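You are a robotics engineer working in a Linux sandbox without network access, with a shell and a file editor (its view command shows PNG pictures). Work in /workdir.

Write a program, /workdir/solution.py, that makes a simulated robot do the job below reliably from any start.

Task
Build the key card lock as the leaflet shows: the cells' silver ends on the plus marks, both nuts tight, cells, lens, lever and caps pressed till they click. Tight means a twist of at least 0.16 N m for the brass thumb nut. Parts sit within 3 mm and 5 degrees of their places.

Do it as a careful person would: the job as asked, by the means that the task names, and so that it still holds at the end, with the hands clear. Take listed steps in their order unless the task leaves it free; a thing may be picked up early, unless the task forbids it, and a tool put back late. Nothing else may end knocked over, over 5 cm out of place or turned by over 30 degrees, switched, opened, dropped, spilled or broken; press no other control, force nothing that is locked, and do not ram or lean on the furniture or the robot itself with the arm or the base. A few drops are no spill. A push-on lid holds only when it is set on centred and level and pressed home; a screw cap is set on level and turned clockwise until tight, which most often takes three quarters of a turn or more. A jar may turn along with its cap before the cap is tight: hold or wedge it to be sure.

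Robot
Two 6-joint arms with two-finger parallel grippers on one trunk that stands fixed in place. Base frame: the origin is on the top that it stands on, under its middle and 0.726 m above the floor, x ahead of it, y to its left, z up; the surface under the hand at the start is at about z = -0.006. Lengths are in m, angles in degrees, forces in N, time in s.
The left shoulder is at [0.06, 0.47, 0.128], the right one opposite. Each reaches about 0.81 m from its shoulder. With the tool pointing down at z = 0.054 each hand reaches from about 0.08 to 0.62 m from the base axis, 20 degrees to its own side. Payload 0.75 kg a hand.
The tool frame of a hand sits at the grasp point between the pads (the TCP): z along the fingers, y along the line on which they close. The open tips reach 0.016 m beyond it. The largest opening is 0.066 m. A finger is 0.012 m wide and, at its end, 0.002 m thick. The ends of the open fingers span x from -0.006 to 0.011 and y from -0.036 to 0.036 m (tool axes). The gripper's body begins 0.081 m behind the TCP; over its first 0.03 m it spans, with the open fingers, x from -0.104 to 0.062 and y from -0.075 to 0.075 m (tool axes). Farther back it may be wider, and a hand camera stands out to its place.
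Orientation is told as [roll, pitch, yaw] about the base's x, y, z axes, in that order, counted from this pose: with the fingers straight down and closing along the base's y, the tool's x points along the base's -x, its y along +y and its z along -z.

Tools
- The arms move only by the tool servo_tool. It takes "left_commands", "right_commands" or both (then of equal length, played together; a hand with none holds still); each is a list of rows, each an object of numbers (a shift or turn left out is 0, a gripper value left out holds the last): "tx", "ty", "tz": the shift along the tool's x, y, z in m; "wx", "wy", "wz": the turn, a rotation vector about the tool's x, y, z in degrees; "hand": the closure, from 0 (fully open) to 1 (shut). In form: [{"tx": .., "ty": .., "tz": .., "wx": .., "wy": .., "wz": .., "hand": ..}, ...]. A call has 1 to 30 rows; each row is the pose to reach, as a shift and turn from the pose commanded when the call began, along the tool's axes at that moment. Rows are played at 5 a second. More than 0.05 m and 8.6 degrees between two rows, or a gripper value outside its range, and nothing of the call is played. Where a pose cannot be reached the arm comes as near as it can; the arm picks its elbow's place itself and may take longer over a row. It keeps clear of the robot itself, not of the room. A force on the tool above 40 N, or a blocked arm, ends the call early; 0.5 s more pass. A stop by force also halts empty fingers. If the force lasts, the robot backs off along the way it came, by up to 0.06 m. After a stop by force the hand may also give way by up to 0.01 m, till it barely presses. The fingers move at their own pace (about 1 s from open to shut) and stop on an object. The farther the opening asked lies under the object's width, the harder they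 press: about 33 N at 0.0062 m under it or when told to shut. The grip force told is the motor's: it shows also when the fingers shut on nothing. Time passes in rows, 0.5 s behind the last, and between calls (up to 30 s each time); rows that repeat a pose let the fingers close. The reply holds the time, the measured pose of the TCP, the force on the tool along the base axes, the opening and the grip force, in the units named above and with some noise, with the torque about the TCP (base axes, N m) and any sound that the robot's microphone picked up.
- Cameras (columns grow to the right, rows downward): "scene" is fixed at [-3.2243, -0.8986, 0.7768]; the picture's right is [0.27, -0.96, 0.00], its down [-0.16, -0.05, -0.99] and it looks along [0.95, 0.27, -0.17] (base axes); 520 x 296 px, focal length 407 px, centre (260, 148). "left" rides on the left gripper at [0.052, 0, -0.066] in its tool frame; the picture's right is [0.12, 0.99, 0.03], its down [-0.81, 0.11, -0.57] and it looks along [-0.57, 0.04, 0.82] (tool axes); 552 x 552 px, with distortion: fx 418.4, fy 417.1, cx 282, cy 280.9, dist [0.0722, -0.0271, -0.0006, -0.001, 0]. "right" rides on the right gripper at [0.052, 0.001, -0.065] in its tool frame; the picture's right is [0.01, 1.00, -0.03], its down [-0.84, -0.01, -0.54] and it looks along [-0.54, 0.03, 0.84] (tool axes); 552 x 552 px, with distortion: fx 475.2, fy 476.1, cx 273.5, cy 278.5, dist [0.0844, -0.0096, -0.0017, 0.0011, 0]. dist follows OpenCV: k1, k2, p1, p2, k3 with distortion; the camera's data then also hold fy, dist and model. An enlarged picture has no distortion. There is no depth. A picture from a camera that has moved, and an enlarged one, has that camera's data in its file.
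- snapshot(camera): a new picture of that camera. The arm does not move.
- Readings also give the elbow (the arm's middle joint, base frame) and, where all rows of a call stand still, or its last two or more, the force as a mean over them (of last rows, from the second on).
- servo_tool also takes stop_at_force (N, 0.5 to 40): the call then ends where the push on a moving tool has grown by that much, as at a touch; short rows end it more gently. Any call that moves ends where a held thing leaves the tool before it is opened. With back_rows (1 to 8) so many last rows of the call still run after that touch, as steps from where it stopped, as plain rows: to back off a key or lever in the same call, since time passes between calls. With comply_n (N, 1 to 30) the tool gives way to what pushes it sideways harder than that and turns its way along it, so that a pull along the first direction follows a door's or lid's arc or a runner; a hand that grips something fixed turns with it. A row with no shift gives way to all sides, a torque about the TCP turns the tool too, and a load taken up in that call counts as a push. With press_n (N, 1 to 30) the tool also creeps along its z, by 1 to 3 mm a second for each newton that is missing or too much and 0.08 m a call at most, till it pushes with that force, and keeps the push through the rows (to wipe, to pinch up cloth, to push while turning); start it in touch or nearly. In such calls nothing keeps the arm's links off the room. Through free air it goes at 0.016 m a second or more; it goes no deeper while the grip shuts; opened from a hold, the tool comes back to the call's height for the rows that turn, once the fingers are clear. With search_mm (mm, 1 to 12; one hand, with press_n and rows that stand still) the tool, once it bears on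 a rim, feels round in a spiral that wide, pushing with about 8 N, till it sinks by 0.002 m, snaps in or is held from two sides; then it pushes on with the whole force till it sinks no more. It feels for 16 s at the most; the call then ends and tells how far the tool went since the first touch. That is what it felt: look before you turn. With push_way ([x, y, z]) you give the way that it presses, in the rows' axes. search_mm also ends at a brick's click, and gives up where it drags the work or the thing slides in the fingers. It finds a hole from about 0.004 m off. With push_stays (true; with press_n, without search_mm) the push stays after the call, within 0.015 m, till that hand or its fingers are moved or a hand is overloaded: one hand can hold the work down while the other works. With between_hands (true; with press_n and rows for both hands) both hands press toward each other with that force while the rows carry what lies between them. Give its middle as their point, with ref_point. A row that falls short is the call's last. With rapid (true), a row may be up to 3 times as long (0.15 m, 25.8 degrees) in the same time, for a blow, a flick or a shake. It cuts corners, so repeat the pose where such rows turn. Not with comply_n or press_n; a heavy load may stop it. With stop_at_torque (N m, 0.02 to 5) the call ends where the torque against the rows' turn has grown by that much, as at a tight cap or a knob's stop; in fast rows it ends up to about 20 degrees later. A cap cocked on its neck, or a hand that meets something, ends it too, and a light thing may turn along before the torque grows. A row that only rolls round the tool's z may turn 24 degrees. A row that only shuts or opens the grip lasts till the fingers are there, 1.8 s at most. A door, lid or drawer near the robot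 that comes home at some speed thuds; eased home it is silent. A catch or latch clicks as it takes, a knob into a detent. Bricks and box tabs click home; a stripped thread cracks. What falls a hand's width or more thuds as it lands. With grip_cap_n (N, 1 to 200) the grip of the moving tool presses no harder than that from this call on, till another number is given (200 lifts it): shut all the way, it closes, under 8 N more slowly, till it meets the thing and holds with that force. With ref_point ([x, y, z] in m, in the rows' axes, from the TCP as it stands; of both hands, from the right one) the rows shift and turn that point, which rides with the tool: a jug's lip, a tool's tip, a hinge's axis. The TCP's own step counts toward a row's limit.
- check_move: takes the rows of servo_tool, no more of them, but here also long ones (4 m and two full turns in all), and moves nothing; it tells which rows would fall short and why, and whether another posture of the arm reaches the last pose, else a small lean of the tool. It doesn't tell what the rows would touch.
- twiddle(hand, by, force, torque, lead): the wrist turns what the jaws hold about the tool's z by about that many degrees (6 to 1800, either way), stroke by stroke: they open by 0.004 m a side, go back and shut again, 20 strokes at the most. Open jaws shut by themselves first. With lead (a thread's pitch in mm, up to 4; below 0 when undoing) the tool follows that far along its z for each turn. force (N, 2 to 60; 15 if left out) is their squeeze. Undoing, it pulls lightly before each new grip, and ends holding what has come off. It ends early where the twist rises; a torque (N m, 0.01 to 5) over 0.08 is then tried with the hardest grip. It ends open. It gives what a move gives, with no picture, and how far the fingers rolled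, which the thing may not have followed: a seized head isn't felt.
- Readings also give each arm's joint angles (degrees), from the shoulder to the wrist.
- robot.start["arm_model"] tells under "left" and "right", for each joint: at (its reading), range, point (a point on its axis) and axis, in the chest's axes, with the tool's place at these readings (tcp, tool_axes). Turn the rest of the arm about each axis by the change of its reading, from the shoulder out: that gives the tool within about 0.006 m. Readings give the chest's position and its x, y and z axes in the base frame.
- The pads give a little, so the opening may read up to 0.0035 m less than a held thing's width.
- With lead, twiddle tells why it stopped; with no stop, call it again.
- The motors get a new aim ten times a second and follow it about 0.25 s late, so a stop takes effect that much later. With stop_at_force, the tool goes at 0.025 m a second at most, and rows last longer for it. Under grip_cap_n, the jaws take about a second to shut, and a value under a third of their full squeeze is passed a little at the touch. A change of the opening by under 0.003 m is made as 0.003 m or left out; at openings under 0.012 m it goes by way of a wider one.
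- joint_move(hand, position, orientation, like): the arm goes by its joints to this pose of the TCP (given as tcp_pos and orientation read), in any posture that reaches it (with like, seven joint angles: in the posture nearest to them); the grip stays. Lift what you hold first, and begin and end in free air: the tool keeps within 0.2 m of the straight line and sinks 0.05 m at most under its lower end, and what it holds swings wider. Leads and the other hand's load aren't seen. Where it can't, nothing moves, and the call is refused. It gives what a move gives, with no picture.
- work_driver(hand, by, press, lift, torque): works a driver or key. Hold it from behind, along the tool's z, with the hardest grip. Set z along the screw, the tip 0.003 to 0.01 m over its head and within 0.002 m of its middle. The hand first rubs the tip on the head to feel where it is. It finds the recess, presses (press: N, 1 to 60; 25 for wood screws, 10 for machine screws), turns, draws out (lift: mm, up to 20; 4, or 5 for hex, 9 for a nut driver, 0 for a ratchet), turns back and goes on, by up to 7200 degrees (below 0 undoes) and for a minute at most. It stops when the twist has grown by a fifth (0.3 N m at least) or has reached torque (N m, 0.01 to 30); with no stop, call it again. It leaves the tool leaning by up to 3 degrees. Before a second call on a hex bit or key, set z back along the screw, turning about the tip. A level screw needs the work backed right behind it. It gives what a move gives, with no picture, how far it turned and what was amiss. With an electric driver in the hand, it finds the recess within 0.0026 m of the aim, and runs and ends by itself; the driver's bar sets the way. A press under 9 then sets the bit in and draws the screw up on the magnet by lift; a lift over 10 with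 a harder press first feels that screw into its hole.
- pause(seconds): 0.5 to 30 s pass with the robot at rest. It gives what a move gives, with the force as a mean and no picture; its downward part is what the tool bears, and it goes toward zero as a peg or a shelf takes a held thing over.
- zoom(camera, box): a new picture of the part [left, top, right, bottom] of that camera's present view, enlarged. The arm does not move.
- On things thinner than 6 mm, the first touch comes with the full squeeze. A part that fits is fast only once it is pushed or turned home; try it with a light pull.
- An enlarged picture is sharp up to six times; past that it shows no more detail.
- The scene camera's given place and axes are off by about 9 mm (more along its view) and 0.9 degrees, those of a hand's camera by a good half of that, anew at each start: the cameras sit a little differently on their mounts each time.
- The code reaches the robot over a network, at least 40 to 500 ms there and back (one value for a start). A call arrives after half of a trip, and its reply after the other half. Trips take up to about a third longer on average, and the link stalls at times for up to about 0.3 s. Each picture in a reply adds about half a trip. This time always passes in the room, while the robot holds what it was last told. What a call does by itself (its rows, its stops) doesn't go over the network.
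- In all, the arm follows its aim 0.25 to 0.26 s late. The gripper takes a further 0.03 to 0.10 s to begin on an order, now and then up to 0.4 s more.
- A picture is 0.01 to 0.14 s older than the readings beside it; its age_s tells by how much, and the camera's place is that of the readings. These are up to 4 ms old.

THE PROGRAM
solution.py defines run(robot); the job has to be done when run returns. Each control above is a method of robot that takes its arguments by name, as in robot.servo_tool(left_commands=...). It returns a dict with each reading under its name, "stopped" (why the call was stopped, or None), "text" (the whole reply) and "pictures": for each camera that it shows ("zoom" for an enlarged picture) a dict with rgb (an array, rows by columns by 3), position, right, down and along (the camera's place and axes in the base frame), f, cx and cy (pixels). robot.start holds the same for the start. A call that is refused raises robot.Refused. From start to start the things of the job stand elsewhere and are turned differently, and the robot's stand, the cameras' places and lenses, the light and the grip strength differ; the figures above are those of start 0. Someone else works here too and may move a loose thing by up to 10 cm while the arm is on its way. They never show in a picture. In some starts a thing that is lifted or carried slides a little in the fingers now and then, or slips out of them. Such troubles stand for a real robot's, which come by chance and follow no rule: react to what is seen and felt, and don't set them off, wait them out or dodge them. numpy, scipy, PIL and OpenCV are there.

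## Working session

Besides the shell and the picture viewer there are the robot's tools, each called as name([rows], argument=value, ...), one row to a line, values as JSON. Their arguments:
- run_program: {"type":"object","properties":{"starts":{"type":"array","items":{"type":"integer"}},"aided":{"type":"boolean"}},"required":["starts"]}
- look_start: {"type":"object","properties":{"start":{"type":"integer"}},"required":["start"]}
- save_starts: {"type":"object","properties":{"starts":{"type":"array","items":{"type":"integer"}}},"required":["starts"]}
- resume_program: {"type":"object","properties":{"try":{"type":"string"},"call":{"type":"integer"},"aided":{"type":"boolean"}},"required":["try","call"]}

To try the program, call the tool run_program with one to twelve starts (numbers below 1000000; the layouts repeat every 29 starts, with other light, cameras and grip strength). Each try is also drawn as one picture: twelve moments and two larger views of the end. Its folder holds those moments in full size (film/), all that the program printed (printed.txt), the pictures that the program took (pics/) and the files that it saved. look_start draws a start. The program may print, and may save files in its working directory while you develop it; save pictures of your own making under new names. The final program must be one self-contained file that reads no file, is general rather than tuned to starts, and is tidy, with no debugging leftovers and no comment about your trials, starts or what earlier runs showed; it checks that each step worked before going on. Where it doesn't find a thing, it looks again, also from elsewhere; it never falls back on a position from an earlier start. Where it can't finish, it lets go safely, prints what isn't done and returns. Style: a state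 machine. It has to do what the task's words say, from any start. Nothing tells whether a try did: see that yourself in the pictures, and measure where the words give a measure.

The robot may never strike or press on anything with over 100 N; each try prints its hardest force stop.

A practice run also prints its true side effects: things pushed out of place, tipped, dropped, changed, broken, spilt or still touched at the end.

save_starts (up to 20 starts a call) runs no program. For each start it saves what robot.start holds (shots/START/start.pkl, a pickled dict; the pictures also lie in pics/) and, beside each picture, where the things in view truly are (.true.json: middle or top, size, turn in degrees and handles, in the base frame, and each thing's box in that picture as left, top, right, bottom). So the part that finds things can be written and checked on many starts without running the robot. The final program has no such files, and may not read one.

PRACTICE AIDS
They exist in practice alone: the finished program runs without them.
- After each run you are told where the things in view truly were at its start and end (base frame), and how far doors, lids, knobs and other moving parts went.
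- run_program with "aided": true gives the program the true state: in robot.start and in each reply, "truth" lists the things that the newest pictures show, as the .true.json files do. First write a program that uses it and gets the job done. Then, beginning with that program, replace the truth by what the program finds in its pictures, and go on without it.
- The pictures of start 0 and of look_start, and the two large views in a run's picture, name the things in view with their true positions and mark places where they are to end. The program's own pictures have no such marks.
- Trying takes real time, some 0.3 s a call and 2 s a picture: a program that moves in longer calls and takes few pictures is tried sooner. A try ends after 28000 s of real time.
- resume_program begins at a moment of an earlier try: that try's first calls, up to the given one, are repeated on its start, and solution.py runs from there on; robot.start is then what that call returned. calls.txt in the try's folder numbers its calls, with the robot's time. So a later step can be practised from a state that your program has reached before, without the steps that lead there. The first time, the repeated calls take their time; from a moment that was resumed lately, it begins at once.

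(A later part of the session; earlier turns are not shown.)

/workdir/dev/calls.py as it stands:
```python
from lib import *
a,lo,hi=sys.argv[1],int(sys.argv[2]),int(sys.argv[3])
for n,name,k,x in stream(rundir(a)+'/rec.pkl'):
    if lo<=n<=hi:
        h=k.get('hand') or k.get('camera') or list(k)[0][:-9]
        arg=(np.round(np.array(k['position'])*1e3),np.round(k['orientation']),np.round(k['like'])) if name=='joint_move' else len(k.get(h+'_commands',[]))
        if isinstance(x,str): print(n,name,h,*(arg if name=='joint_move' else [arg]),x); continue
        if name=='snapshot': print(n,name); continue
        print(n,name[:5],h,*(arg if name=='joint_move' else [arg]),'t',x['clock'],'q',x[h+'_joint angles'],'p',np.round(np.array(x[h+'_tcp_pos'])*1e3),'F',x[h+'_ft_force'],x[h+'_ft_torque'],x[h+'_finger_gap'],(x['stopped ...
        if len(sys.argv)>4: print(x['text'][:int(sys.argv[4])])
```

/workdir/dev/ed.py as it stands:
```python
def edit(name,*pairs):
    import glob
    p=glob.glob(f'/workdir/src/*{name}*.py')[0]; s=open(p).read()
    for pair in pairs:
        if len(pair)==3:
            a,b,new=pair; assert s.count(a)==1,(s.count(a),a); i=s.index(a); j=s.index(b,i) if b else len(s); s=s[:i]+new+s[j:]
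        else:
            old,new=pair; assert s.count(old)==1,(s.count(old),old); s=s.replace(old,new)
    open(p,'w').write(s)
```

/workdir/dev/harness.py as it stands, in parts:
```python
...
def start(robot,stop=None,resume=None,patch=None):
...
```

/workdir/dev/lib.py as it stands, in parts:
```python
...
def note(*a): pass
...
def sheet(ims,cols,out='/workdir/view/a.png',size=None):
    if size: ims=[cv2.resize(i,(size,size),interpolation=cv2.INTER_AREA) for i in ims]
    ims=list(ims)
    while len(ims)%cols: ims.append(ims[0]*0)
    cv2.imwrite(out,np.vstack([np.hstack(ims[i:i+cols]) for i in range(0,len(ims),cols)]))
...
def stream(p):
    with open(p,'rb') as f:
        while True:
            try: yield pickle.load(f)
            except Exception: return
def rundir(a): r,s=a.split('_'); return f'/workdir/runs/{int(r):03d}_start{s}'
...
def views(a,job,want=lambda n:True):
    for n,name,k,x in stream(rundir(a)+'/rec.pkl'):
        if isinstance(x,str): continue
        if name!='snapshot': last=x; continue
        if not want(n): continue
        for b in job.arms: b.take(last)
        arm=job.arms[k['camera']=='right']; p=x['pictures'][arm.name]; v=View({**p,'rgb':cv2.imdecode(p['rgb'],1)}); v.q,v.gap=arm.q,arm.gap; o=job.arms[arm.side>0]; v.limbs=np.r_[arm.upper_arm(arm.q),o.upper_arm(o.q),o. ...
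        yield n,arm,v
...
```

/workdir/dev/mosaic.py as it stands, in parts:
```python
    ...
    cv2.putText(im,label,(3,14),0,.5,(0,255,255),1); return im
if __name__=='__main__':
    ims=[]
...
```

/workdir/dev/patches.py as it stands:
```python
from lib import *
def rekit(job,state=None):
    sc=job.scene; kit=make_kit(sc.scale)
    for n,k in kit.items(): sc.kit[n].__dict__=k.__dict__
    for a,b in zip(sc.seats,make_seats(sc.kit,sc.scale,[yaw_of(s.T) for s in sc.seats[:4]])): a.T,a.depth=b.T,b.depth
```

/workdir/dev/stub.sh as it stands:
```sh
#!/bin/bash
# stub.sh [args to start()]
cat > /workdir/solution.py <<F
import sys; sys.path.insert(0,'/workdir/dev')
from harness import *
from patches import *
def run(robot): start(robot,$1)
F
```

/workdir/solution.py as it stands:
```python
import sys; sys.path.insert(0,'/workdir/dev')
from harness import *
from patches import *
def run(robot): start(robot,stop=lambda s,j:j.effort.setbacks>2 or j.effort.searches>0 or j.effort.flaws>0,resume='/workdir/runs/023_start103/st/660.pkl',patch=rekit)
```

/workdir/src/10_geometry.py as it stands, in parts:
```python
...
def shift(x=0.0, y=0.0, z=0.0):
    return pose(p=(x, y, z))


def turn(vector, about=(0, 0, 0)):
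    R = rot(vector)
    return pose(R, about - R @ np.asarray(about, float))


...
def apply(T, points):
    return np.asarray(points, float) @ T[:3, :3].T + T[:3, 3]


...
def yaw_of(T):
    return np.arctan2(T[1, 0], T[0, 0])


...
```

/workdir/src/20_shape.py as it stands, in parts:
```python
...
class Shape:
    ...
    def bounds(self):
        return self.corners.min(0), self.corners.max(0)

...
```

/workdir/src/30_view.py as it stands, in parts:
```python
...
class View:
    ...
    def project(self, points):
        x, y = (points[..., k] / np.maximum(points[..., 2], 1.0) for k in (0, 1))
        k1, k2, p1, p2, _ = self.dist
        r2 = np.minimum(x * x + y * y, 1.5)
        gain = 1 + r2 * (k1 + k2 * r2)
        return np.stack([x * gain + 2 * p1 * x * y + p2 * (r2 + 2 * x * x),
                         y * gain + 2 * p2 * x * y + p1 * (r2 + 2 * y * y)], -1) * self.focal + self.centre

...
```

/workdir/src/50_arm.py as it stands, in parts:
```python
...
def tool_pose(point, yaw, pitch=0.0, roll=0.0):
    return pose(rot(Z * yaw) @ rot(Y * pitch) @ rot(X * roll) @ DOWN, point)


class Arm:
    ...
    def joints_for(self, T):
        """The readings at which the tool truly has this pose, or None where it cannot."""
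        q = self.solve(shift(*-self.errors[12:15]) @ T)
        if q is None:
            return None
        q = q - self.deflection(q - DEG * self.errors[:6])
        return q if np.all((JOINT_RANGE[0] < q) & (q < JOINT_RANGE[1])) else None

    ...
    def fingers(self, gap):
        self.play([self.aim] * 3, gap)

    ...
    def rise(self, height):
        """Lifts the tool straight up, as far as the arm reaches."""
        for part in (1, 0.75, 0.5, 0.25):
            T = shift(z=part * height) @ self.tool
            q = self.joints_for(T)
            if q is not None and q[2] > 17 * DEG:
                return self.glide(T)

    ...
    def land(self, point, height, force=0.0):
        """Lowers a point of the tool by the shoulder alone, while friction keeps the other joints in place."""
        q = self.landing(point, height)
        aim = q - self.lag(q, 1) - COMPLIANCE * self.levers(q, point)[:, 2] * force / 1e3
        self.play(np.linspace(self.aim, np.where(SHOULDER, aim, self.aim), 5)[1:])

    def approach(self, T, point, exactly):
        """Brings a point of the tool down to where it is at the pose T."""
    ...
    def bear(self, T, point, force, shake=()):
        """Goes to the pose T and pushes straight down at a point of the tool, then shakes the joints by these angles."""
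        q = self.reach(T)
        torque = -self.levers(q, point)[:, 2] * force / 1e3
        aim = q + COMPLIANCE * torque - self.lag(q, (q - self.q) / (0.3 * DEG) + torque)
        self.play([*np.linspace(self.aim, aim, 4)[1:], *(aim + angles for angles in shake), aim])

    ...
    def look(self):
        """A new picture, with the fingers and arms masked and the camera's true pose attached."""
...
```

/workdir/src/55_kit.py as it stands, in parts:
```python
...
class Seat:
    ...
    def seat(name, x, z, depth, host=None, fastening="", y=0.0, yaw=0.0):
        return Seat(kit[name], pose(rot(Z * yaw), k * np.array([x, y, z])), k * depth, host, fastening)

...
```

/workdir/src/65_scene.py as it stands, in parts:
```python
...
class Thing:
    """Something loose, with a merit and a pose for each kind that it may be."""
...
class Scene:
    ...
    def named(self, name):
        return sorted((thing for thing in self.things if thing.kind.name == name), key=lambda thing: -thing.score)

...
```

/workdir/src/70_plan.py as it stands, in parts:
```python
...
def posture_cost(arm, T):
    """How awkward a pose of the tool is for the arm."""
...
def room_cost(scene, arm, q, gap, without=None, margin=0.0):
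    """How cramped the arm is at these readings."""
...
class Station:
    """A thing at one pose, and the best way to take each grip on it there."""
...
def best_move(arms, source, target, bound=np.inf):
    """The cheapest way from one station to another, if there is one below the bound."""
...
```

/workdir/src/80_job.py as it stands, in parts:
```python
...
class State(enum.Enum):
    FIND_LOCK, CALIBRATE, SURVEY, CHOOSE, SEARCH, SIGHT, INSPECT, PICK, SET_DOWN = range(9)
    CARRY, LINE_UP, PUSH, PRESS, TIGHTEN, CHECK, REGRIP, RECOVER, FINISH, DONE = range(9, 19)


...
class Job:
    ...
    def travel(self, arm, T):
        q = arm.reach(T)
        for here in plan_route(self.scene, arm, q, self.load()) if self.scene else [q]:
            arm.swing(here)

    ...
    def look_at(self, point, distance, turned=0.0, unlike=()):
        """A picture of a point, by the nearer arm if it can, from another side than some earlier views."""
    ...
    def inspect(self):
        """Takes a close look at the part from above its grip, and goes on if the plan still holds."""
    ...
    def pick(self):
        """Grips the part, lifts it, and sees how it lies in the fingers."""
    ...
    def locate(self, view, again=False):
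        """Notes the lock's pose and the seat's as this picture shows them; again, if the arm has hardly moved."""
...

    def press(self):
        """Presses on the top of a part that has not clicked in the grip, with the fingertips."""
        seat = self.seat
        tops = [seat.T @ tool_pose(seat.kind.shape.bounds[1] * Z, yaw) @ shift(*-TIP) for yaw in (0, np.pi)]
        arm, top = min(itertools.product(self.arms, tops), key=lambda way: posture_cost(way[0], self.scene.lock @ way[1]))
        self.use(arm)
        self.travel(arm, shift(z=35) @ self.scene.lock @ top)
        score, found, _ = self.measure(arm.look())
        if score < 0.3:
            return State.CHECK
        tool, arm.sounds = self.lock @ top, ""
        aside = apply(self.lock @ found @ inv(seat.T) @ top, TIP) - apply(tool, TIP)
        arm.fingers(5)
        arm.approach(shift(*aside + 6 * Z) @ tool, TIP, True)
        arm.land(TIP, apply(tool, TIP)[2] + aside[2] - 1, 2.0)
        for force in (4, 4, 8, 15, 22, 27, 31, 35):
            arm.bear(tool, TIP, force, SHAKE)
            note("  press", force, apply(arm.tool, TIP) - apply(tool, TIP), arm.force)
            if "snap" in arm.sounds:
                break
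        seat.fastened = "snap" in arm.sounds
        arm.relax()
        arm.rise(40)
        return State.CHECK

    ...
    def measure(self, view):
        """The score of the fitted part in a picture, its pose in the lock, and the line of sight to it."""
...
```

```bash
cd /workdir/dev; grep  "^P\|press\|measured\|sits\|SOUND\|push" ../runs/025_start103/log.txt| cut -c1-130
```

```text
PUSH lever @0 t=0
  push 2.00 [0.45 -0.47 24.38] [-0.29 0.29 0.41] [0. -1.9 -1.1] 25.10
  push 2.00 [-0.19 -1.46 17.12] [-0.32 0.27 -0.06] [0.4 0.2 -0.1] 25.10
  push 2.00 [-0.14 -1.49 8.8 ] [-0.26 0.16 -0.2 ] [1.8 0.3 -0.1] 25.10
  push 2.00 [0.14 -1.54 0.6 ] [-0.18 0.11 -0.05] [0.5 0.7 0.3] 25.10
  push 2.00 [0.3 -1.08 -1.25] [-0.12 0.02 -0. ] [-0.6 -1.2 4.1] 25.10
  push 2.00 [0.29 -1.03 -1.31] [-0.12 0.02 0. ] [-0.1 -0.9 2.3] 25.10
  push 4.67 [-1.55 0.5 -1.55] [0.04 0.18 -0.1 ] [-0.3 1.9 6.9] 25.10
  push 8.22 [-1.48 0.57 -1.82] [0.15 0.2 0.01] [0.8 3.2 15.8] 25.10
  push 12.96 [-2.01 0.39 -2.08] [0.07 0.26 0.08] [1.6 5.3 14.7] 25.10
  push 19.28 [-2.4 0.23 -2.6 ] [0.07 0.22 0.11] [0.3 5.5 16.7] 25.10
  push 27.71 [-2.86 -0.04 -4. ] [0.16 0.39 0.06] [2. 7.9 18. ] 25.40
PRESS lever @13 t=1203
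  measured 0.69 [0.36 0.38 0.08 6.07 0.68 3.02]
  press 4 [0.18 -1.14 0.32] [-1.9 -2.6 6.3]
  press 4 [-0.1 -1.1 0.21] [-0.5 -1.7 9.9]
  press 8 [0.05 -1.13 0.19] [-0.4 -1. 14.9]
  SOUND heard: snap
  press 15 [-0.22 -1.46 -1.05] [1.6 1.7 19.6]
  measured 0.50 [-0.32 0.59 0.23 2.16 -0.14 3.37]
  measured 0.48 [0.05 0.18 -0.19 -0.91 0.25 2.5 ]
  sits lever 0.50 [1.86 -0.42 0.73] [-0.91 0.25 2.5 ] True
PICK keyhole cap @31 t=1242
PICK keyhole cap @38 t=1252
PUSH keyhole cap @52 t=1272
  push 2.00 [-0.18 -0.25 2.46] [-0.68 0.84 -0.03] [0.4 -0.4 0.6] 21.30
  push 2.00 [0.34 0.11 0.48] [0.31 -0.18 -0.28] [2.3 1.6 7.5] 21.30
  push 2.00 [0.14 -0.02 0.58] [0.31 -0.07 -0.33] [-2.3 -1.8 7.4] 21.30
  push 4.67 [-0.11 -0.12 0.5 ] [0.33 0.09 -0.25] [0.7 0. 13.3] 21.30
  push 8.22 [-0.29 -0.19 0.62] [0.34 0.09 -0.04] [1.7 -0.1 12.3] 21.30
  push 12.96 [-0.25 -0.29 0.39] [0.31 0.12 -0.34] [0.9 -0.2 17.4] 21.30
  push 19.28 [-0.52 -0.49 -0.44] [0.13 -0.23 0.08] [2.3 2.6 18.1] 21.30
  push 27.71 [-0.17 -0.72 -1.25] [0.16 -0.09 -0.34] [6.1 7.3 20.4] 21.30
PRESS keyhole cap @62 t=1294
  measured 0.63 [0.24 -0.18 0.91 -0.17 0.18 0. ]
  press 4 [-0.63 -0.38 0.25] [-0.9 -1.3 14.8]
  press 4 [-0.74 -0.68 0.35] [-2.1 -1.1 14.7]
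  press 8 [-0.78 -0.6 0.27] [0.2 -1.2 17.8]
  SOUND heard: snap
  press 15 [-0.98 -1.03 -0.81] [0.4 2. 19.6]
  measured 0.71 [-0.33 -0.22 0.28 -0.5 -0.02 0. ]
  measured 0.66 [-0.22 0.16 0.04 -0.09 -0.02 -0. ]
  sits keyhole cap 0.71 [-0.3 -0.14 0.29] [-0.09 -0.02 -0. ] True
PICK lens @84 t=1333
PUSH lens @97 t=1354
  push 2.00 [-0.18 0.77 3.35] [0.95 -0.14 -0.18] [-0.7 1.5 1.2] 38.10
  push 2.00 [-0.12 -0.44 -0.03] [0.14 -0.11 -0.18] [2. -5.8 3.2] 38.10
  push 2.00 [-0.26 -0.52 -0.39] [-0.2 -0.16 -0.17] [2. -5.1 10.6] 38.10
  push 4.67 [-0.63 0.37 -0.25] [0.07 0.02 0.15] [-0.5 -1.5 12.1] 38.10
  push 8.22 [-0.42 0.24 -0.17] [0.01 -0.07 -0.06] [-1.5 2.3 11.4] 38.10
  SOUND heard: snap
  push 12.96 [-0.64 -0.36 -1.44] [-0.23 -0.06 -0.06] [2.7 -8.5 17.5] 38.10
  measured 0.53 [0.49 0.15 -1.28 -0.04 0.27 -0. ]
  measured 0.54 [0.06 0.92 -0.24 -0.35 0.27 -0. ]
  sits lens 0.54 [-0.18 0.17 0.3 ] [-0.04 0.27 -0. ] True
PICK lever cap @114 t=1384
PUSH lever cap @128 t=1408
  push 2.00 [-0.03 -0.05 1.23] [-0.65 0.67 -0.22] [-1.2 -0.8 -0.9] 24.80
  push 2.00 [0.19 0.41 0.54] [0.24 0.04 0.2 ] [0.5 2.6 3.5] 24.80
  push 4.67 [0.03 0.06 0.45] [0.19 -0.17 -0.12] [-0.1 1.5 11.2] 24.80
  push 8.22 [-0.47 -0.14 0.44] [0.1 -0.11 0.17] [-0.1 0.5 12.9] 24.80
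  SOUND heard: snap
  push 12.96 [-0.26 0.04 -0.58] [0.18 -0.05 0.01] [1.6 3.3 17.2] 24.80
  measured 0.69 [-0.1 -0.11 -0.57 -0.1 0.19 -0. ]
  measured 0.67 [0.28 0.4 -0.15 -0.13 0.17 0. ]
  sits lever cap 0.69 [0.17 -0.17 0.28] [-0.13 0.17 0. ] True
```

```bash
cd /workdir/dev; grep "^CH" ../runs/025_start103/log.txt | head -3; tail -2 ../runs/025_start103/calls.txt | cut -c1-100; python - <<'E'
from ed import edit
edit('80_job',('''        tops = [seat.T @ tool_pose(''','''        score, found, _ = self.measure(arm.look())
        if score < 0.3:
            return State.CHECK''','''        arm, top = self.come_over(seat.kind.shape.bounds[1] * Z, 0.0)
'''),
('''    def press(self):''','''    def come_over(self, point, yaw):
        """Brings the handier arm over a point of the fitted part. Returns it and its pose in the lock when it is there."""
        poses = [self.seat.T @ tool_pose(point, yaw + more) @ shift(*-TIP) for more in (0, np.pi)]
        arm, T = min(itertools.product(self.arms, poses), key=lambda way: posture_cost(way[0], self.scene.lock @ way[1]))
        self.use(arm)
        self.travel(arm, shift(z=45) @ self.scene.lock @ T)
        arm.fingers(50)
        return arm, T

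    def square(self):
        """Turns the lever true by shutting the fingers on its bar."""
        arm, T = self.come_over(self.scene.scale * np.array([0, -70, 14]), np.pi / 2)
        self.locate(arm.look())
        arm.approach(self.lock @ T, TIP, True)
        for gap in (26, 20 * self.scene.scale - 3, 40):
            arm.fingers(gap)
            note("  square", arm.gap, apply(arm.tool, TIP) - apply(self.lock @ T, TIP), arm.force)
        arm.rise(45)
        return State.CHECK

    def press(self):'''),
('PRESS, TIGHTEN, CHECK, REGRIP, RECOVER, FINISH, DONE = range(9, 19)','PRESS, SQUARE, TIGHTEN, CHECK, REGRIP, RECOVER, FINISH, DONE = range(9, 20)'))
E
cat >> patches.py <<'E'

def goto(name):
    def f(job,state): rekit(job); return State[name]
    return f
E
```

```text
CHECK lever @24 t=1229
CHOOSE lever @29 t=1237
CHOOSE keyhole cap @35 t=1248
800 1430.0 s snapshot
801 1433.2 s joint_move
```

```bash
cd /workdir/dev; ./stub.sh "stop=lambda s,j:s.name in('CHOOSE','RECOVER'),resume='/workdir/runs/025_start103/st/24.pkl',patch=goto('SQUARE')"
```

```text
(no output)
```

resume_program(try="025_start103", call=684, aided=true)

```text
start 103: the program ran to its end; ended at 1256 s after 15 calls; force stops 0; side effects: none; picture: runs/026_start103/film.png
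truly, at the start (base frame, m): circuit board middle [0.431, -0.298, 0.004], turned 8.0 degrees; reader coil middle [0.322, -0.253, 0.002], turned -129.0 degrees; lock motor middle [0.136, -0.052, 0.006], turned 111.0 degrees; lever hub middle [0.03, 0.11, 0.006], turned 12.0 degrees; spring ring middle [0.154, -0.124, 0.002], turned 7.0 degrees; square spindle middle [0.391, -0.22, 0.026], turned 119.0 degrees; key cylinder middle [0.494, 0.361, 0.008], turned -136.0 degrees; lock cover middle [0.38, 0.01, 0.013], turned -88.0 degrees; orange lock cell middle [0.348, 0.268, 0.004], turned 180.0 degrees; orange lock cell middle [0.454, -0.202, 0.004], turned -149.0 degrees; orange lock cell middle [0.246, 0.183, 0.004], turned -67.0 degrees; orange lock cell middle [0.328, -0.303, 0.004], turned 140.0 degrees; brass thumb nut middle [0.043, 0.248, 0.004], turned -164.0 degrees; brass thumb nut middle [0.371, -0.342, 0.004], turned 121.0 degrees; reader lens middle [0.268, 0.267, 0.003], turned -76.0 degrees; keyhole cap middle [0.073, 0.011, 0.003], turned -132.0 degrees
truly, at the end (base frame, m): circuit board middle [0.262, -0.044, 0.039], turned -79.0 degrees; reader coil middle [0.262, -0.044, 0.038], turned 159.0 degrees; key cylinder middle [0.283, -0.158, 0.039], turned 98.0 degrees; lock cover middle [0.262, -0.045, 0.042], turned -79.0 degrees; brass thumb nut middle [0.29, -0.195, 0.06], turned 170.0 degrees; brass thumb nut middle [0.234, 0.103, 0.06], turned 108.0 degrees; reader lens middle [0.268, 0.267, 0.003], turned -76.0 degrees; keyhole cap middle [0.073, 0.011, 0.003], turned -132.0 degrees; door lever middle [0.23, -0.132, 0.071], turned -76.0 degrees; wooden spindle holder middle [0.391, -0.22, 0.007], turned -64.0 degrees; carton of spare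 cells middle [0.465, 0.51, 0.026], turned -78.0 degrees; card lock leaflet middle [0.564, 0.016, 0.138], turned -79.0 degrees
sim 1255 real 24 cpu 3
```

```bash
cd /workdir/dev; grep  "^P\|square\|measured\|sits\|SOUND\|land\|SETB" ../runs/026_start103/log.txt| cut -c1-130
```

```text
  landed [-0.15 0.35 -0.65]
  square 25.90 [0.66 0.19 -0.65] [0.3 1.8 1.5]
  square 17.80 [2.34 -3.36 -1.36] [0.1 -7.1 1.9]
  square 39.70 [0.61 -1.83 -1.19] [0.4 -0.2 -0.7]
  measured 0.51 [-0.14 -0.28 -0.76 -0.49 -0.52 3.28]
  measured 0.50 [0.07 -0.44 0.19 -0.73 0.03 1.49]
  sits lever 0.51 [1.41 -0.07 0.28] [-0.73 0.03 1.49] True
```

```bash
cd /workdir/dev; python - <<'E'
from ed import edit
edit('80_job',('''        tool, arm.sounds = self.lock @ top, ""
''','''            note("  press"''','''        tool, arm.sounds = self.lock @ top, ""
        aside = apply(self.lock @ found @ inv(seat.T) @ top, TIP) - apply(tool, TIP)
        arm.fingers(5 if seat.kind.name == "cell" else 12.5)
        arm.approach(shift(*aside + 6 * Z) @ tool, TIP, True)
        arm.land(TIP, apply(tool, TIP)[2] + aside[2] - 1, 2.0)
        for _ in range(4 * (seat.kind.name == "lever")):
            arm.bear(tool, TIP, 2, SHAKE)
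            askew = yaw_of(self.measure(arm.look())[1])
            note("  askew", askew / DEG, arm.force)
            if abs(askew) < 1.2 * DEG or "snap" in arm.sounds:
                break
            tool = tool @ turn(Z * 1.2 * askew, TIP)
        for force in (4, 8, 15, 22, 27, 31, 35):
            arm.bear(tool, TIP, force, SHAKE)
'''))
E
./stub.sh "stop=lambda s,j:s.name in('CHOOSE','RECOVER'),resume='/workdir/runs/025_start103/st/13.pkl',patch=goto('PRESS')"
```

```text
(no output)
```

resume_program(try="025_start103", call=673, aided=true)

```text
start 103: the program ran to its end; ended at 1248 s after 21 calls; force stops 0; side effects: none; picture: runs/027_start103/film.png
truly, at the start (base frame, m): circuit board middle [0.431, -0.298, 0.004], turned 8.0 degrees; reader coil middle [0.322, -0.253, 0.002], turned -129.0 degrees; lock motor middle [0.136, -0.052, 0.006], turned 111.0 degrees; lever hub middle [0.03, 0.11, 0.006], turned 12.0 degrees; spring ring middle [0.154, -0.124, 0.002], turned 7.0 degrees; square spindle middle [0.391, -0.22, 0.026], turned 119.0 degrees; key cylinder middle [0.494, 0.361, 0.008], turned -136.0 degrees; lock cover middle [0.38, 0.01, 0.013], turned -88.0 degrees; orange lock cell middle [0.348, 0.268, 0.004], turned 180.0 degrees; orange lock cell middle [0.454, -0.202, 0.004], turned -149.0 degrees; orange lock cell middle [0.246, 0.183, 0.004], turned -67.0 degrees; orange lock cell middle [0.328, -0.303, 0.004], turned 140.0 degrees; brass thumb nut middle [0.043, 0.248, 0.004], turned -164.0 degrees; brass thumb nut middle [0.371, -0.342, 0.004], turned 121.0 degrees; reader lens middle [0.268, 0.267, 0.003], turned -76.0 degrees; keyhole cap middle [0.073, 0.011, 0.003], turned -132.0 degrees
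truly, at the end (base frame, m): circuit board middle [0.262, -0.044, 0.039], turned -79.0 degrees; reader coil middle [0.262, -0.044, 0.038], turned 159.0 degrees; lock cover middle [0.262, -0.045, 0.042], turned -79.0 degrees; brass thumb nut middle [0.29, -0.195, 0.06], turned 170.0 degrees; brass thumb nut middle [0.234, 0.103, 0.06], turned 108.0 degrees; reader lens middle [0.268, 0.267, 0.003], turned -76.0 degrees; keyhole cap middle [0.073, 0.011, 0.003], turned -132.0 degrees; door lever middle [0.23, -0.13, 0.071], turned -79.0 degrees; wooden spindle holder middle [0.391, -0.22, 0.007], turned -64.0 degrees; carton of spare cells middle [0.465, 0.51, 0.026], turned -78.0 degrees; card lock leaflet middle [0.564, 0.016, 0.138], turned -79.0 degrees
sim 1247 real 61 cpu 4
```

```bash
cd /workdir/dev; grep  "^P\|askew\|press\|measured\|sits\|SOUND\|land\|SETB\|located" ../runs/027_start103/log.txt| cut -c1-130
```

```text
PRESS lever @0 t=0
  located 0.70 0.00 [-0.16 1.09 0.54] [0.15 -0.32 -0. ]
  measured 0.70 [0.27 0.47 -0.28 6.14 0.79 3.03]
  landed [0.16 0.35 0.16]
  located 0.64 0.00 [-0.24 0.71 0.22] [0.15 -0.32 -0. ]
  measured 0.68 [0.34 0.09 -0.23 -0.07 -0.41 2.72]
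  askew 2.72 [-2.8 -3.2 5.2]
  located 0.62 0.00 [0.09 0.91 -0.03] [0.15 -0.32 -0. ]
  measured 0.61 [-0.35 0. 0.79 1.29 0.74 0.83]
  askew 0.84 [0.1 -0.6 6.3]
  press 4 [0.15 -0.44 -0.08] [0.8 0.4 13.6]
  press 8 [0.2 -0.33 0.03] [0.7 1.2 16.8]
  press 15 [-0.37 -1.05 0.1 ] [1. 1. 16.9]
  SOUND heard: snap
  press 22 [-0.17 -0.84 -0.91] [1. 0.2 23.7]
  located 0.71 0.00 [-0.1 0.27 0.55] [0.15 -0.32 -0. ]
  measured 0.54 [-0.39 0.53 -1.12 0.5 -0.41 0.43]
  located 0.70 0.00 [-1.46 0.59 -0.1 ] [0.15 -0.32 0. ]
  measured 0.59 [0.11 1.94 -0.28 1.79 0.02 0.77]
  sits lever 0.59 [0.24 0.02 -0.4 ] [0.5 -0.41 0.43] True
```

```bash
cd /workdir/dev; python - <<'E'
from ed import edit
edit('80_job',('''    def come_over(self, point, yaw):''','''        score, found, _ = self.measure(arm.look())
        if score < 0.3:
            return State.CHECK''','''    def press(self):
        """Presses with the fingertips on a part that has not clicked in the grip; the lever is first drawn true."""
        seat = self.seat
        tops = [seat.T @ tool_pose(seat.kind.shape.bounds[1] * Z, yaw) @ shift(*-TIP) for yaw in (0, np.pi)]
        arm, top = min(itertools.product(self.arms, tops), key=lambda way: posture_cost(way[0], self.lock @ way[1]))
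        self.use(arm)
        self.travel(arm, shift(z=40) @ self.scene.lock @ top)
        arm.fingers(50)
'''),
('PRESS, SQUARE, TIGHTEN, CHECK, REGRIP, RECOVER, FINISH, DONE = range(9, 20)','PRESS, TIGHTEN, CHECK, REGRIP, RECOVER, FINISH, DONE = range(9, 19)'))
E
cat > exp_drop.py <<'E'
from harness import *
def run(robot):
    def patch(job,state):
        for f in (job.find_lock,job.calibrate,job.survey): f()
        sc=job.scene; rng=np.random.default_rng(int(abs(sc.lock[0,3])*100)); onlock=rng.random()<.4; out=open('drops.pkl','wb'); rec=job.robot
        names={'hub':'lever hub','motor':'lock motor','board':'circuit board','spring ring':'spring ring','coil':'reader coil','key cylinder':'key cylinder','spindle':'square spindle','nut':'brass thumb nut','keyhole cap':'keyhole cap','lens':'reader lens','lever cap':'lever cap','lever':'door lever'}
        for name in ['keyhole cap','lens','lever cap','nut','hub','motor','board','spring ring','coil','key cylinder','nut','spindle','lever']:
            try:
                th=[t for t in sc.named(name) if not t.perched and t.sure or name=='spindle'][0]; job.seat=next(s for s in sc.seats if s.kind is th.kind)
                st=Station(sc,th,th.T); job.move=best_move(job.arms,st,st)
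                job.inspect(); job.pick(); arm=job.arm
                for _ in range(300):
                    p=apply(sc.lock,(rng.uniform(-160,160),rng.uniform(-20,20),rng.uniform(50,80))) if onlock else th.place+(*rng.normal(0,15,2),rng.uniform(60,140))
                    T=tool_pose(p,rng.uniform(-3,3),(rng.uniform(-15,15) if onlock else rng.choice([-1,1])*rng.uniform(40,120))*DEG); q=arm.joints_for(T)
                    if q is not None and posture_cost(arm,T)<40 and room_cost(sc,arm,q,66,margin=10)<1: break
                job.travel(arm,T); job.held=None; arm.fingers(66); rec.pause(seconds=2); place=p*(1,1,0)
                for d in (380,480):
                    job.look_at(place,d); tr=[t for t in rec.truth if t['name']==names[name]]
                    if tr: break
                tr=min(tr,key=lambda t:norm(np.array(t['centre'])*1e3-place)); place=np.array(tr['centre'])*1e3; V=[];ns=[]
                for k in range(4):
                    v=job.look_at(place+(*rng.normal(0,8,2),0),170,0,V)
                    if v: V.append(v); ns.append(rec.n)
                tr=min([t for t in rec.truth if t['name']==names[name]]+[tr],key=lambda t:norm(np.array(t['centre'])*1e3-place)//30)
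                lib.note('DROP',name,p,tr,ns); pickle.dump((name,tr,ns,job),out); out.flush()
                T=shift(*place-8*Z); sc.things.append(Thing(T,sc.kit['lens'],{sc.kit['lens']:(.9,T)},perched=True))
            except Exception as e:
                lib.note('FAIL',name,repr(e)); job.held=None; job.arm.fingers(66); job.arm.rise(40)
        return State.FINISH
    start(robot,patch=patch)
E
cat > ../solution.py <<'E'
import sys; sys.path.insert(0,'/workdir/dev')
from exp_drop import run
E
```

```text
(no output)
```

run_program(starts=[0,1,2,3,4,5], aided=true)

```text
start 0: the program ran to its end; ended at 607 s after 423 calls; force stops 0; side effects: none; picture: runs/028_start0/film.png
truly, at the start (base frame, m): lock motor middle [0.414, 0.246, 0.002], turned 148.0 degrees; spring ring middle [0.463, 0.242, -0.001], turned -95.0 degrees; lock cover middle [0.403, 0.037, 0.01], turned -109.0 degrees; orange lock cell middle [0.485, 0.451, 0.0], turned -90.0 degrees; orange lock cell middle [0.289, 0.31, 0.0], turned 93.0 degrees; door lever middle [0.388, -0.19, 0.004], turned 177.0 degrees; card lock leaflet middle [0.6, 0.074, 0.122], turned -100.0 degrees
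truly, at the end (base frame, m): reader coil middle [0.282, 0.046, 0.032], turned 152.0 degrees; square spindle middle [0.31, -0.034, 0.027], turned 19.0 degrees; lock cover middle [0.403, 0.037, 0.01], turned -109.0 degrees; orange lock cell middle [0.331, -0.395, 0.0], turned 26.0 degrees; brass thumb nut middle [0.291, 0.022, 0.036], turned 166.0 degrees; brass thumb nut middle [0.264, 0.016, 0.036], turned -68.0 degrees; door lever middle [0.255, -0.076, 0.033], turned -8.0 degrees; carton of blank cards middle [0.496, -0.49, 0.023], turned -115.0 degrees; wooden spindle holder middle [0.192, -0.151, 0.004], turned -102.0 degrees; carton of spare cells middle [0.539, 0.577, 0.022], turned -117.0 degrees
Not fitted: cell, cell, cell, cell, hub, motor, board, spring ring, coil, key cylinder, spindle, cover, nut, nut, lever, keyhole cap, lens, lever cap.
sim 607 real 765 cpu 106

start 1: the program ran to its end; ended at 542 s after 361 calls; force stops 0; side effects: none; picture: runs/028_start1/film.png
truly, at the start (base frame, m): circuit board middle [0.476, 0.264, -0.002], turned 67.0 degrees; reader coil middle [0.143, 0.019, -0.004], turned 30.0 degrees; lock motor middle [0.078, -0.336, 0.0], turned 178.0 degrees; spring ring middle [0.201, 0.472, -0.004], turned 53.0 degrees; square spindle middle [0.143, -0.242, 0.022], turned 70.0 degrees; key cylinder middle [0.202, -0.32, 0.003], turned -32.0 degrees; lock cover middle [0.391, -0.048, 0.008], turned 85.0 degrees; orange lock cell middle [0.61, 0.378, -0.002], turned 108.0 degrees; orange lock cell middle [0.405, 0.208, -0.002], turned 60.0 degrees; orange lock cell middle [0.222, -0.389, -0.002], turned -23.0 degrees; orange lock cell middle [0.521, 0.416, -0.002], turned 134.0 degrees;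 brass thumb nut middle [0.015, -0.315, -0.002], turned -31.0 degrees; brass thumb nut middle [0.045, -0.214, -0.002], turned 124.0 degrees; reader lens middle [0.248, 0.4, -0.003], turned -40.0 degrees; keyhole cap middle [0.324, 0.329, -0.003], turned 111.0 degrees; door lever middle [0.389, -0.302, 0.003], turned 135.0 degrees
truly, at the end (base frame, m): circuit board middle [0.278, -0.006, 0.038], turned 148.0 degrees; reader coil middle [0.137, 0.034, -0.004], turned 15.0 degrees; lock motor middle [0.078, -0.336, 0.0], turned 178.0 degrees; lever hub middle [0.255, -0.045, 0.037], turned 31.0 degrees; spring ring middle [0.32, -0.1, -0.004], turned 119.0 degrees; square spindle middle [0.293, -0.081, 0.027], turned -10.0 degrees; key cylinder middle [0.134, 0.064, 0.0], turned -166.0 degrees; lock cover middle [0.391, -0.048, 0.008], turned 85.0 degrees; orange lock cell middle [0.61, 0.378, -0.002], turned 108.0 degrees; orange lock cell middle [0.405, 0.208, -0.002], turned 60.0 degrees; orange lock cell middle [0.222, -0.389, -0.002], turned -23.0 degrees; orange lock cell middle [0.521, 0.416, -0.002], turned 134.0 degrees; brass thumb nut middle [0.015, -0.315, -0.002], turned -31.0 degrees; brass thumb nut middle [0.345, -0.04, 0.002], turned -120.0 degrees; reader lens middle [0.36, 0.095, 0.012], turned 146.0 degrees; keyhole cap middle [0.299, 0.093, 0.032], turned 76.0 degrees
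Not fitted: cell, cell, cell, cell, hub, motor, board, spring ring, coil, key cylinder, spindle, cover, nut, nut, lever, keyhole cap, lens, lever cap.
sim 542 real 682 cpu 94

start 2: the program ran to its end; ended at 495 s after 358 calls; force stops 0; side effects: none; picture: runs/028_start2/film.png
truly, at the start (base frame, m): circuit board middle [0.223, 0.463, 0.004], turned 162.0 degrees; reader coil middle [0.366, 0.359, 0.002], turned 41.0 degrees; lock motor middle [0.377, -0.386, 0.006], turned -52.0 degrees; square spindle middle [0.377, -0.13, 0.028], turned 165.0 degrees; lock cover middle [0.424, 0.13, 0.014], turned 101.0 degrees; orange lock cell middle [0.285, 0.401, 0.004], turned -41.0 degrees; orange lock cell middle [0.311, -0.312, 0.004], turned -80.0 degrees; reader lens middle [0.146, -0.06, 0.003], turned 73.0 degrees; keyhole cap middle [0.365, 0.507, 0.003], turned -167.0 degrees; door lever middle [0.455, -0.149, 0.009], turned 89.0 degrees; wooden spindle holder middle [0.377, -0.13, 0.008], turned -88.0 degrees; card lock leaflet middle [0.576, 0.169, 0.137], turned -79.0 degrees; carton of spare cells middle [0.474, 0.62, 0.028], turned -89.0 degrees
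truly, at the end (base frame, m): circuit board middle [0.248, 0.197, 0.046], turned 98.0 degrees; reader coil middle [0.221, 0.088, 0.032], turned 32.0 degrees; lock motor middle [0.383, -0.02, 0.007], turned 146.0 degrees; lever hub middle [0.478, -0.254, 0.006], turned -48.0 degrees; spring ring middle [0.376, 0.02, 0.002], turned 22.0 degrees; square spindle middle [0.283, -0.064, 0.034], turned 26.0 degrees; key cylinder middle [0.264, 0.109, 0.038], turned 111.0 degrees; lock cover middle [0.424, 0.13, 0.014], turned 101.0 degrees; orange lock cell middle [0.311, -0.312, 0.004], turned -80.0 degrees; reader lens middle [0.308, 0.096, 0.035], turned -135.0 degrees; keyhole cap middle [0.314, 0.345, 0.003], turned 68.0 degrees; door lever middle [0.265, 0.045, 0.048], turned 57.0 degrees; lever cap middle [0.28, 0.002, 0.042], turned -101.0 degrees; carton of spare cells middle [0.474, 0.62, 0.028], turned -89.0 degrees; carton of blank cards middle [0.593, -0.333, 0.027], turned -38.0 degrees; card lock leaflet middle [0.576, 0.169, 0.137], turned -79.0 degrees
Not fitted: cell, cell, cell, cell, hub, motor, board, spring ring, coil, key cylinder, spindle, cover, nut, nut, lever, keyhole cap, lens, lever cap.
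sim 495 real 632 cpu 80

start 3: the program ran to its end; ended at 461 s after 271 calls; force stops 0; side effects: none; picture: runs/028_start3/film.png
truly, at the start (base frame, m): circuit board middle [0.203, 0.238, 0.005], turned -150.0 degrees; reader coil middle [-0.04, 0.193, 0.003], turned -173.0 degrees; lock motor middle [-0.045, 0.28, 0.007], turned -118.0 degrees; lever hub middle [0.069, 0.151, 0.006], turned 90.0 degrees; spring ring middle [0.232, -0.516, 0.003], turned -4.0 degrees; key cylinder middle [0.287, -0.413, 0.009], turned 18.0 degrees; lock cover middle [0.317, -0.072, 0.015], turned -79.0 degrees; orange lock cell middle [0.158, 0.349, 0.004], turned -176.0 degrees; orange lock cell middle [0.605, -0.38, 0.004], turned 35.0 degrees; orange lock cell middle [0.288, 0.173, 0.004], turned -148.0 degrees; orange lock cell middle [0.297, 0.283, 0.004], turned 178.0 degrees; brass thumb nut middle [0.445, -0.385, 0.004], turned 179.0 degrees; brass thumb nut middle [0.197, -0.377, 0.004], turned 99.0 degrees; reader lens middle [0.118, -0.057, 0.004], turned 43.0 degrees; keyhole cap middle [0.38, -0.353, 0.003], turned -75.0 degrees; door lever middle [0.494, -0.271, 0.009], turned -179.0 degrees
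truly, at the end (base frame, m): 
Not fitted: cell, cell, cell, cell, hub, motor, board, spring ring, coil, key cylinder, spindle, cover, nut, nut, lever, keyhole cap, lens, lever cap.
sim 461 real 571 cpu 69

start 4: the program ran to its end; ended at 484 s after 337 calls; force stops 0; side effects: none; picture: runs/028_start4/film.png
truly, at the start (base frame, m): circuit board middle [0.077, 0.266, 0.005], turned -51.0 degrees; reader coil middle [0.296, -0.431, 0.004], turned 122.0 degrees; lock motor middle [0.452, 0.295, 0.007], turned 8.0 degrees; lever hub middle [0.239, -0.392, 0.007], turned 139.0 degrees; spring ring middle [0.23, 0.237, 0.004], turned -33.0 degrees; square spindle middle [0.374, -0.253, 0.027], turned -17.0 degrees; key cylinder middle [0.407, -0.33, 0.009], turned -78.0 degrees; lock cover middle [0.373, -0.037, 0.014], turned -91.0 degrees; orange lock cell middle [0.297, 0.192, 0.005], turned -51.0 degrees; orange lock cell middle [0.292, 0.353, 0.005], turned -122.0 degrees; orange lock cell middle [0.385, 0.22, 0.005], turned 84.0 degrees; brass thumb nut middle [0.254, -0.456, 0.005], turned -36.0 degrees; brass thumb nut middle [0.199, 0.166, 0.005], turned -33.0 degrees; reader lens middle [0.496, -0.504, 0.004], turned 90.0 degrees; keyhole cap middle [0.262, -0.54, 0.004], turned -139.0 degrees; door lever middle [0.174, -0.166, 0.009], turned 80.0 degrees
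truly, at the end (base frame, m): circuit board middle [0.077, 0.266, 0.005], turned -51.0 degrees; reader coil middle [0.299, -0.649, 0.004], turned -104.0 degrees; lock motor middle [0.416, 0.35, 0.007], turned 113.0 degrees; lever hub middle [0.238, -0.39, 0.007], turned 139.0 degrees; spring ring middle [0.211, 0.235, 0.004], turned -23.0 degrees; square spindle middle [0.31, -0.26, 0.002], turned 22.0 degrees; lock cover middle [0.373, -0.037, 0.014], turned -91.0 degrees; orange lock cell middle [0.297, 0.192, 0.005], turned -51.0 degrees; orange lock cell middle [0.292, 0.353, 0.005], turned -122.0 degrees; orange lock cell middle [0.385, 0.22, 0.005], turned 84.0 degrees; brass thumb nut middle [0.202, -0.442, 0.005], turned 14.0 degrees; brass thumb nut middle [0.184, 0.165, 0.005], turned -27.0 degrees; reader lens middle [0.636, -0.608, 0.004], turned -89.0 degrees; keyhole cap middle [0.164, -0.568, 0.004], turned -138.0 degrees; door lever middle [0.174, -0.166, 0.009], turned 80.0 degrees; lever cap middle [0.1, -0.005, 0.004], turned 145.0 degrees
Not fitted: cell, cell, cell, cell, hub, motor, board, spring ring, coil, key cylinder, spindle, cover, nut, nut, lever, keyhole cap, lens, lever cap.
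sim 484 real 615 cpu 86

start 5: the program ran to its end; ended at 504 s after 308 calls; force stops 0; side effects: none; picture: runs/028_start5/film.png
truly, at the start (base frame, m): circuit board middle [0.48, 0.347, 0.001], turned -108.0 degrees; reader coil middle [0.127, -0.036, -0.001], turned 14.0 degrees; lock motor middle [0.479, -0.337, 0.003], turned -46.0 degrees; lever hub middle [0.255, -0.448, 0.002], turned -36.0 degrees; spring ring middle [0.27, 0.388, -0.001], turned -115.0 degrees; key cylinder middle [0.221, -0.346, 0.005], turned 23.0 degrees; lock cover middle [0.434, 0.011, 0.01], turned -82.0 degrees; orange lock cell middle [0.025, 0.138, 0.0], turned 145.0 degrees; orange lock cell middle [0.116, -0.237, 0.0], turned -19.0 degrees; orange lock cell middle [0.339, 0.264, 0.0], turned -80.0 degrees; orange lock cell middle [0.076, 0.062, 0.0], turned 179.0 degrees; brass thumb nut middle [0.255, 0.315, 0.0], turned 159.0 degrees; brass thumb nut middle [0.089, -0.297, 0.0], turned 83.0 degrees; reader lens middle [0.075, -0.142, 0.0], turned 123.0 degrees; keyhole cap middle [0.183, 0.38, -0.001], turned -81.0 degrees; door lever middle [0.406, -0.327, 0.005], turned 43.0 degrees
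truly, at the end (base frame, m): 
Not fitted: cell, cell, cell, cell, hub, motor, board, spring ring, coil, key cylinder, spindle, cover, nut, nut, lever, keyhole cap, lens, lever cap.
sim 504 real 614 cpu 83
```

```bash
cd /workdir/dev; grep "FAIL" ../runs/028_start*/log.txt | cut -c9-150; cat > drops.py <<'E'
from lib import *
import harness
def drops(runs=('28_0','28_1','28_2','28_3','28_4','28_5'),want=lambda name:True):
    for a in runs:
        D=[d for d in stream(rundir(a)+'/drops.pkl') if want(d[0])]
        if not D: continue
        need={n for d in D for n in d[2]}; it=views(a,D[-1][3],lambda n:n in need)
        for name,tr,ns,job in D:
            V=[next(it)[2] for n in ns]; yield a,name,tr,ns,job,V
def crop(v,p,size=30,out=120):
    c=apply(inv(v.camera),p); u=v.project(c); r=size*v.focal[0]/c[2]
    M=np.array([[-2*r/out,0,u[0]+r],[0,-2*r/out,u[1]+r]]); return cv2.warpAffine((255*(v.rgb[...,::-1]/255)**.75).astype(np.uint8),M,(out,out),flags=cv2.WARP_INVERSE_MAP|cv2.INTER_CUBIC),M
if __name__=='__main__':
    ims=[]
    for a,name,tr,ns,job,V in drops():
        im=crop(V[0],np.array(tr['centre'])*1e3,70 if name=='lever' else 32)[0]; cv2.putText(im,f"{a[3:]}:{ns[0]} {tr.get('tilt')}",(2,12),0,.4,(0,255,255),1); ims.append((name,im))
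    sheet([i for _,i in sorted(ims,key=first)],12)
E
python drops.py
```

```text
028_start1/log.txt:FAIL lever cap ValueError('min() iterable argument is empty')
028_start1/log.txt:FAIL motor IndexError('list index out of range')
028_start1/log.txt:FAIL nut Setback('the nut is not where it was')
028_start1/log.txt:FAIL lever ValueError('min() iterable argument is empty')
028_start2/log.txt:FAIL keyhole cap Setback("something is in the left arm's way")
028_start2/log.txt:FAIL nut Setback('the left arm stopped: stopped in row 6 (left hand): the held thing left the tool; the commanded pose is n
028_start2/log.txt:FAIL hub IndexError('list index out of range')
028_start3/log.txt:FAIL keyhole cap ValueError('min() iterable argument is empty')
028_start3/log.txt:FAIL lens IndexError('list index out of range')
028_start3/log.txt:FAIL lever cap ValueError('min() iterable argument is empty')
028_start3/log.txt:FAIL nut ValueError('min() iterable argument is empty')
028_start3/log.txt:FAIL hub IndexError('list index out of range')
028_start3/log.txt:FAIL motor IndexError('list index out of range')
028_start3/log.txt:FAIL board ValueError('min() iterable argument is empty')
028_start3/log.txt:FAIL spring ring IndexError('list index out of range')
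028_start3/log.txt:FAIL coil IndexError('list index out of range')
028_start3/log.txt:FAIL key cylinder ValueError('min() iterable argument is empty')
028_start3/log.txt:FAIL nut ValueError('min() iterable argument is empty')
028_start3/log.txt:FAIL spindle ValueError('min() iterable argument is empty')
028_start3/log.txt:FAIL lever ValueError('min() iterable argument is empty')
028_start4/log.txt:FAIL hub Refused('it found no way there; nothing moved')
028_start4/log.txt:FAIL board IndexError('list index out of range')
028_start4/log.txt:FAIL spring ring Refused('it found no way there; nothing moved')
028_start4/log.txt:FAIL nut Refused('it found no way there; nothing moved')
028_start4/log.txt:FAIL lever IndexError('list index out of range')
028_start5/log.txt:FAIL lens ValueError('min() iterable argument is empty')
028_start5/log.txt:FAIL lever cap ValueError('min() iterable argument is empty')
028_start5/log.txt:FAIL nut Refused('it found no way there; nothing moved')
028_start5/log.txt:FAIL hub ValueError('min() iterable argument is empty')
028_start5/log.txt:FAIL motor ValueError('min() iterable argument is empty')
028_start5/log.txt:FAIL board ValueError('min() iterable argument is empty')
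028_start5/log.txt:FAIL spring ring Setback('the spring ring is not where it was')
028_start5/log.txt:FAIL coil ValueError('min() iterable argument is empty')
028_start5/log.txt:FAIL key cylinder ValueError('min() iterable argument is empty')
028_start5/log.txt:FAIL nut ValueError('min() iterable argument is empty')
028_start5/log.txt:FAIL spindle ValueError('min() iterable argument is empty')
028_start5/log.txt:FAIL lever IndexError('list index out of range')
```

View /workdir/view/a.png

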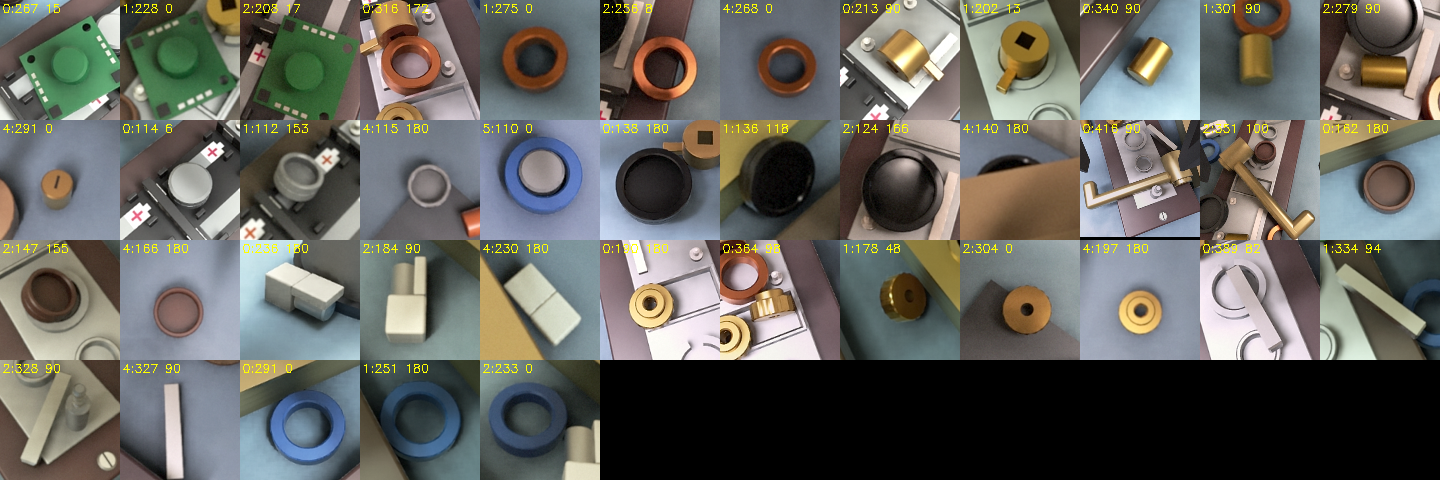

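```bash
cd /workdir/dev; grep -v "off \|route\|trim" ../runs/028_start3/log.txt | grep -A26 "^cover" | cut -c1-120; python calls.py 28_3 100 116 | cut -c1-150; python show.py 28_3 110 113 128 28_5 135 138 155 z=0.42 c=6 raw=1
```

```text
cover [-0.18 -0.15 -0.13 -0.12 -0.12 -0.09 -0.09 -0.06 -0.04 -0.03 0.24 0.25 0.27 0.28 0.31 0.31 0.31 0.35 0.35 0.35 0.4
  # 98
  seen keyhole cap 0.64 [0.89 0.62 -0.34 0.01 -0.12 -0. ]
  # 101
  close 0.55 [1.13 0.08 -0.6 0.07 0.13 0. ]
  glided [-0.68 -0.47 0.18]
  landed [-0.68 -0.47 0.18]
  gripped 23.20 24.22 [-1.19 0.09 -1.1 -0.01 -0.14 -0.03] [-1.2 -1. 1. ]
  # 105
  held 0.45 23.20 [-1.23 -0.04 -0.76 0.09 -0.56 -0.03]
  # 111
  # 113
FAIL keyhole cap ValueError('min() iterable argument is empty')
FAIL lens IndexError('list index out of range')
  # 119
  seen lever cap 0.60 [-0.87 0.42 1.19 0.28 0.14 0. ]
  # 122
  close 0.61 [-0.19 -0.43 0.22 0.16 0. 0. ]
  glided [-0.76 -0.33 1.05]
  landed [-0.76 -0.33 1.05]
  gripped 27.00 28.25 [-0.52 -0.08 0.66 0.12 0.13 0.11] [1.1 2.4 6.1]
  # 126
  held 0.55 27.00 [-0.57 0.03 1.32 0.13 0.1 0.11]
  # 131
  # 133
FAIL lever cap ValueError('min() iterable argument is empty')
  # 138
100 servo right 4 t 169.6 q [19.9, 7.3, 0.0, 119.4, 0.9, 52.2, -9.4] p [ 380. -351.   39.] F [0.8, -0.2, 1.2] [-0.04, 0.07, -0.02] 0.038  
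101 snapshot
102 servo right 6 t 172.2 q [19.9, 10.2, 0.0, 120.7, 0.9, 48.0, -9.4] p [ 381. -351.   16.] F [0.7, 0.3, 1.7] [-0.03, 0.1, -0.03] 0.038  
103 servo right 3 t 173.8 q [19.9, 10.4, 0.0, 120.7, 0.9, 48.0, -9.4] p [ 380. -351.   15.] F [-1.2, -1.0, 1.0] [0.01, -0.02, -0.03] 0.0232  
104 servo right 5 t 175.7 q [19.9, 4.7, 0.0, 117.3, 0.7, 57.0, -9.4] p [ 380. -352.   64.] F [0.5, 0.3, -3.4] [0.03, -0.11, 0.01] 0.0232  
105 snapshot
106 joint right [ 216. -183.  167.] [ 3. -6. 27.] [ 62.  -9.   0. 112.  -1.  70.  36.] t 178.4 q [62.0, -7.1, 0.0, 112.7, -1.4, 70.2, 35.5] p [ 216. -
107 joint right [ 216. -184.  102.] [ 1. -4. 27.] [ 62.  -4.   0. 119.  -1.  60.  36.] t 179.7 q [62.1, -3.9, 0.0, 119.4, -1.4, 60.3, 35.9] p [ 216. -
108 servo right 3 t 181.8 q [62.1, -3.4, 0.0, 119.5, -1.4, 60.1, 36.2] p [ 216. -185.  100.] F [-0.3, -1.1, 0.9] [0.04, -0.05, -0.01] 0.0661  Traceback (most recent call last):
  File "/workdir/dev/calls.py", line 9, in <module>
    print(n,name[:5],h,*(arg if name=='joint_move' else [arg]),'t',x['clock'],'q',x[h+'_joint angles'],'p',np.round(np.array(x[h+'_tcp_pos'])*1e3),'F',x[h+'_ft_force'],x[h+'_ft_torque'],x[h+'_finger_gap'],(x['stopped'] or '')[:60],x.get('heard',''))
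                                                                                  ~^^^^^^^^^^^^^^^^^^^
KeyError: '_joint angles'
```

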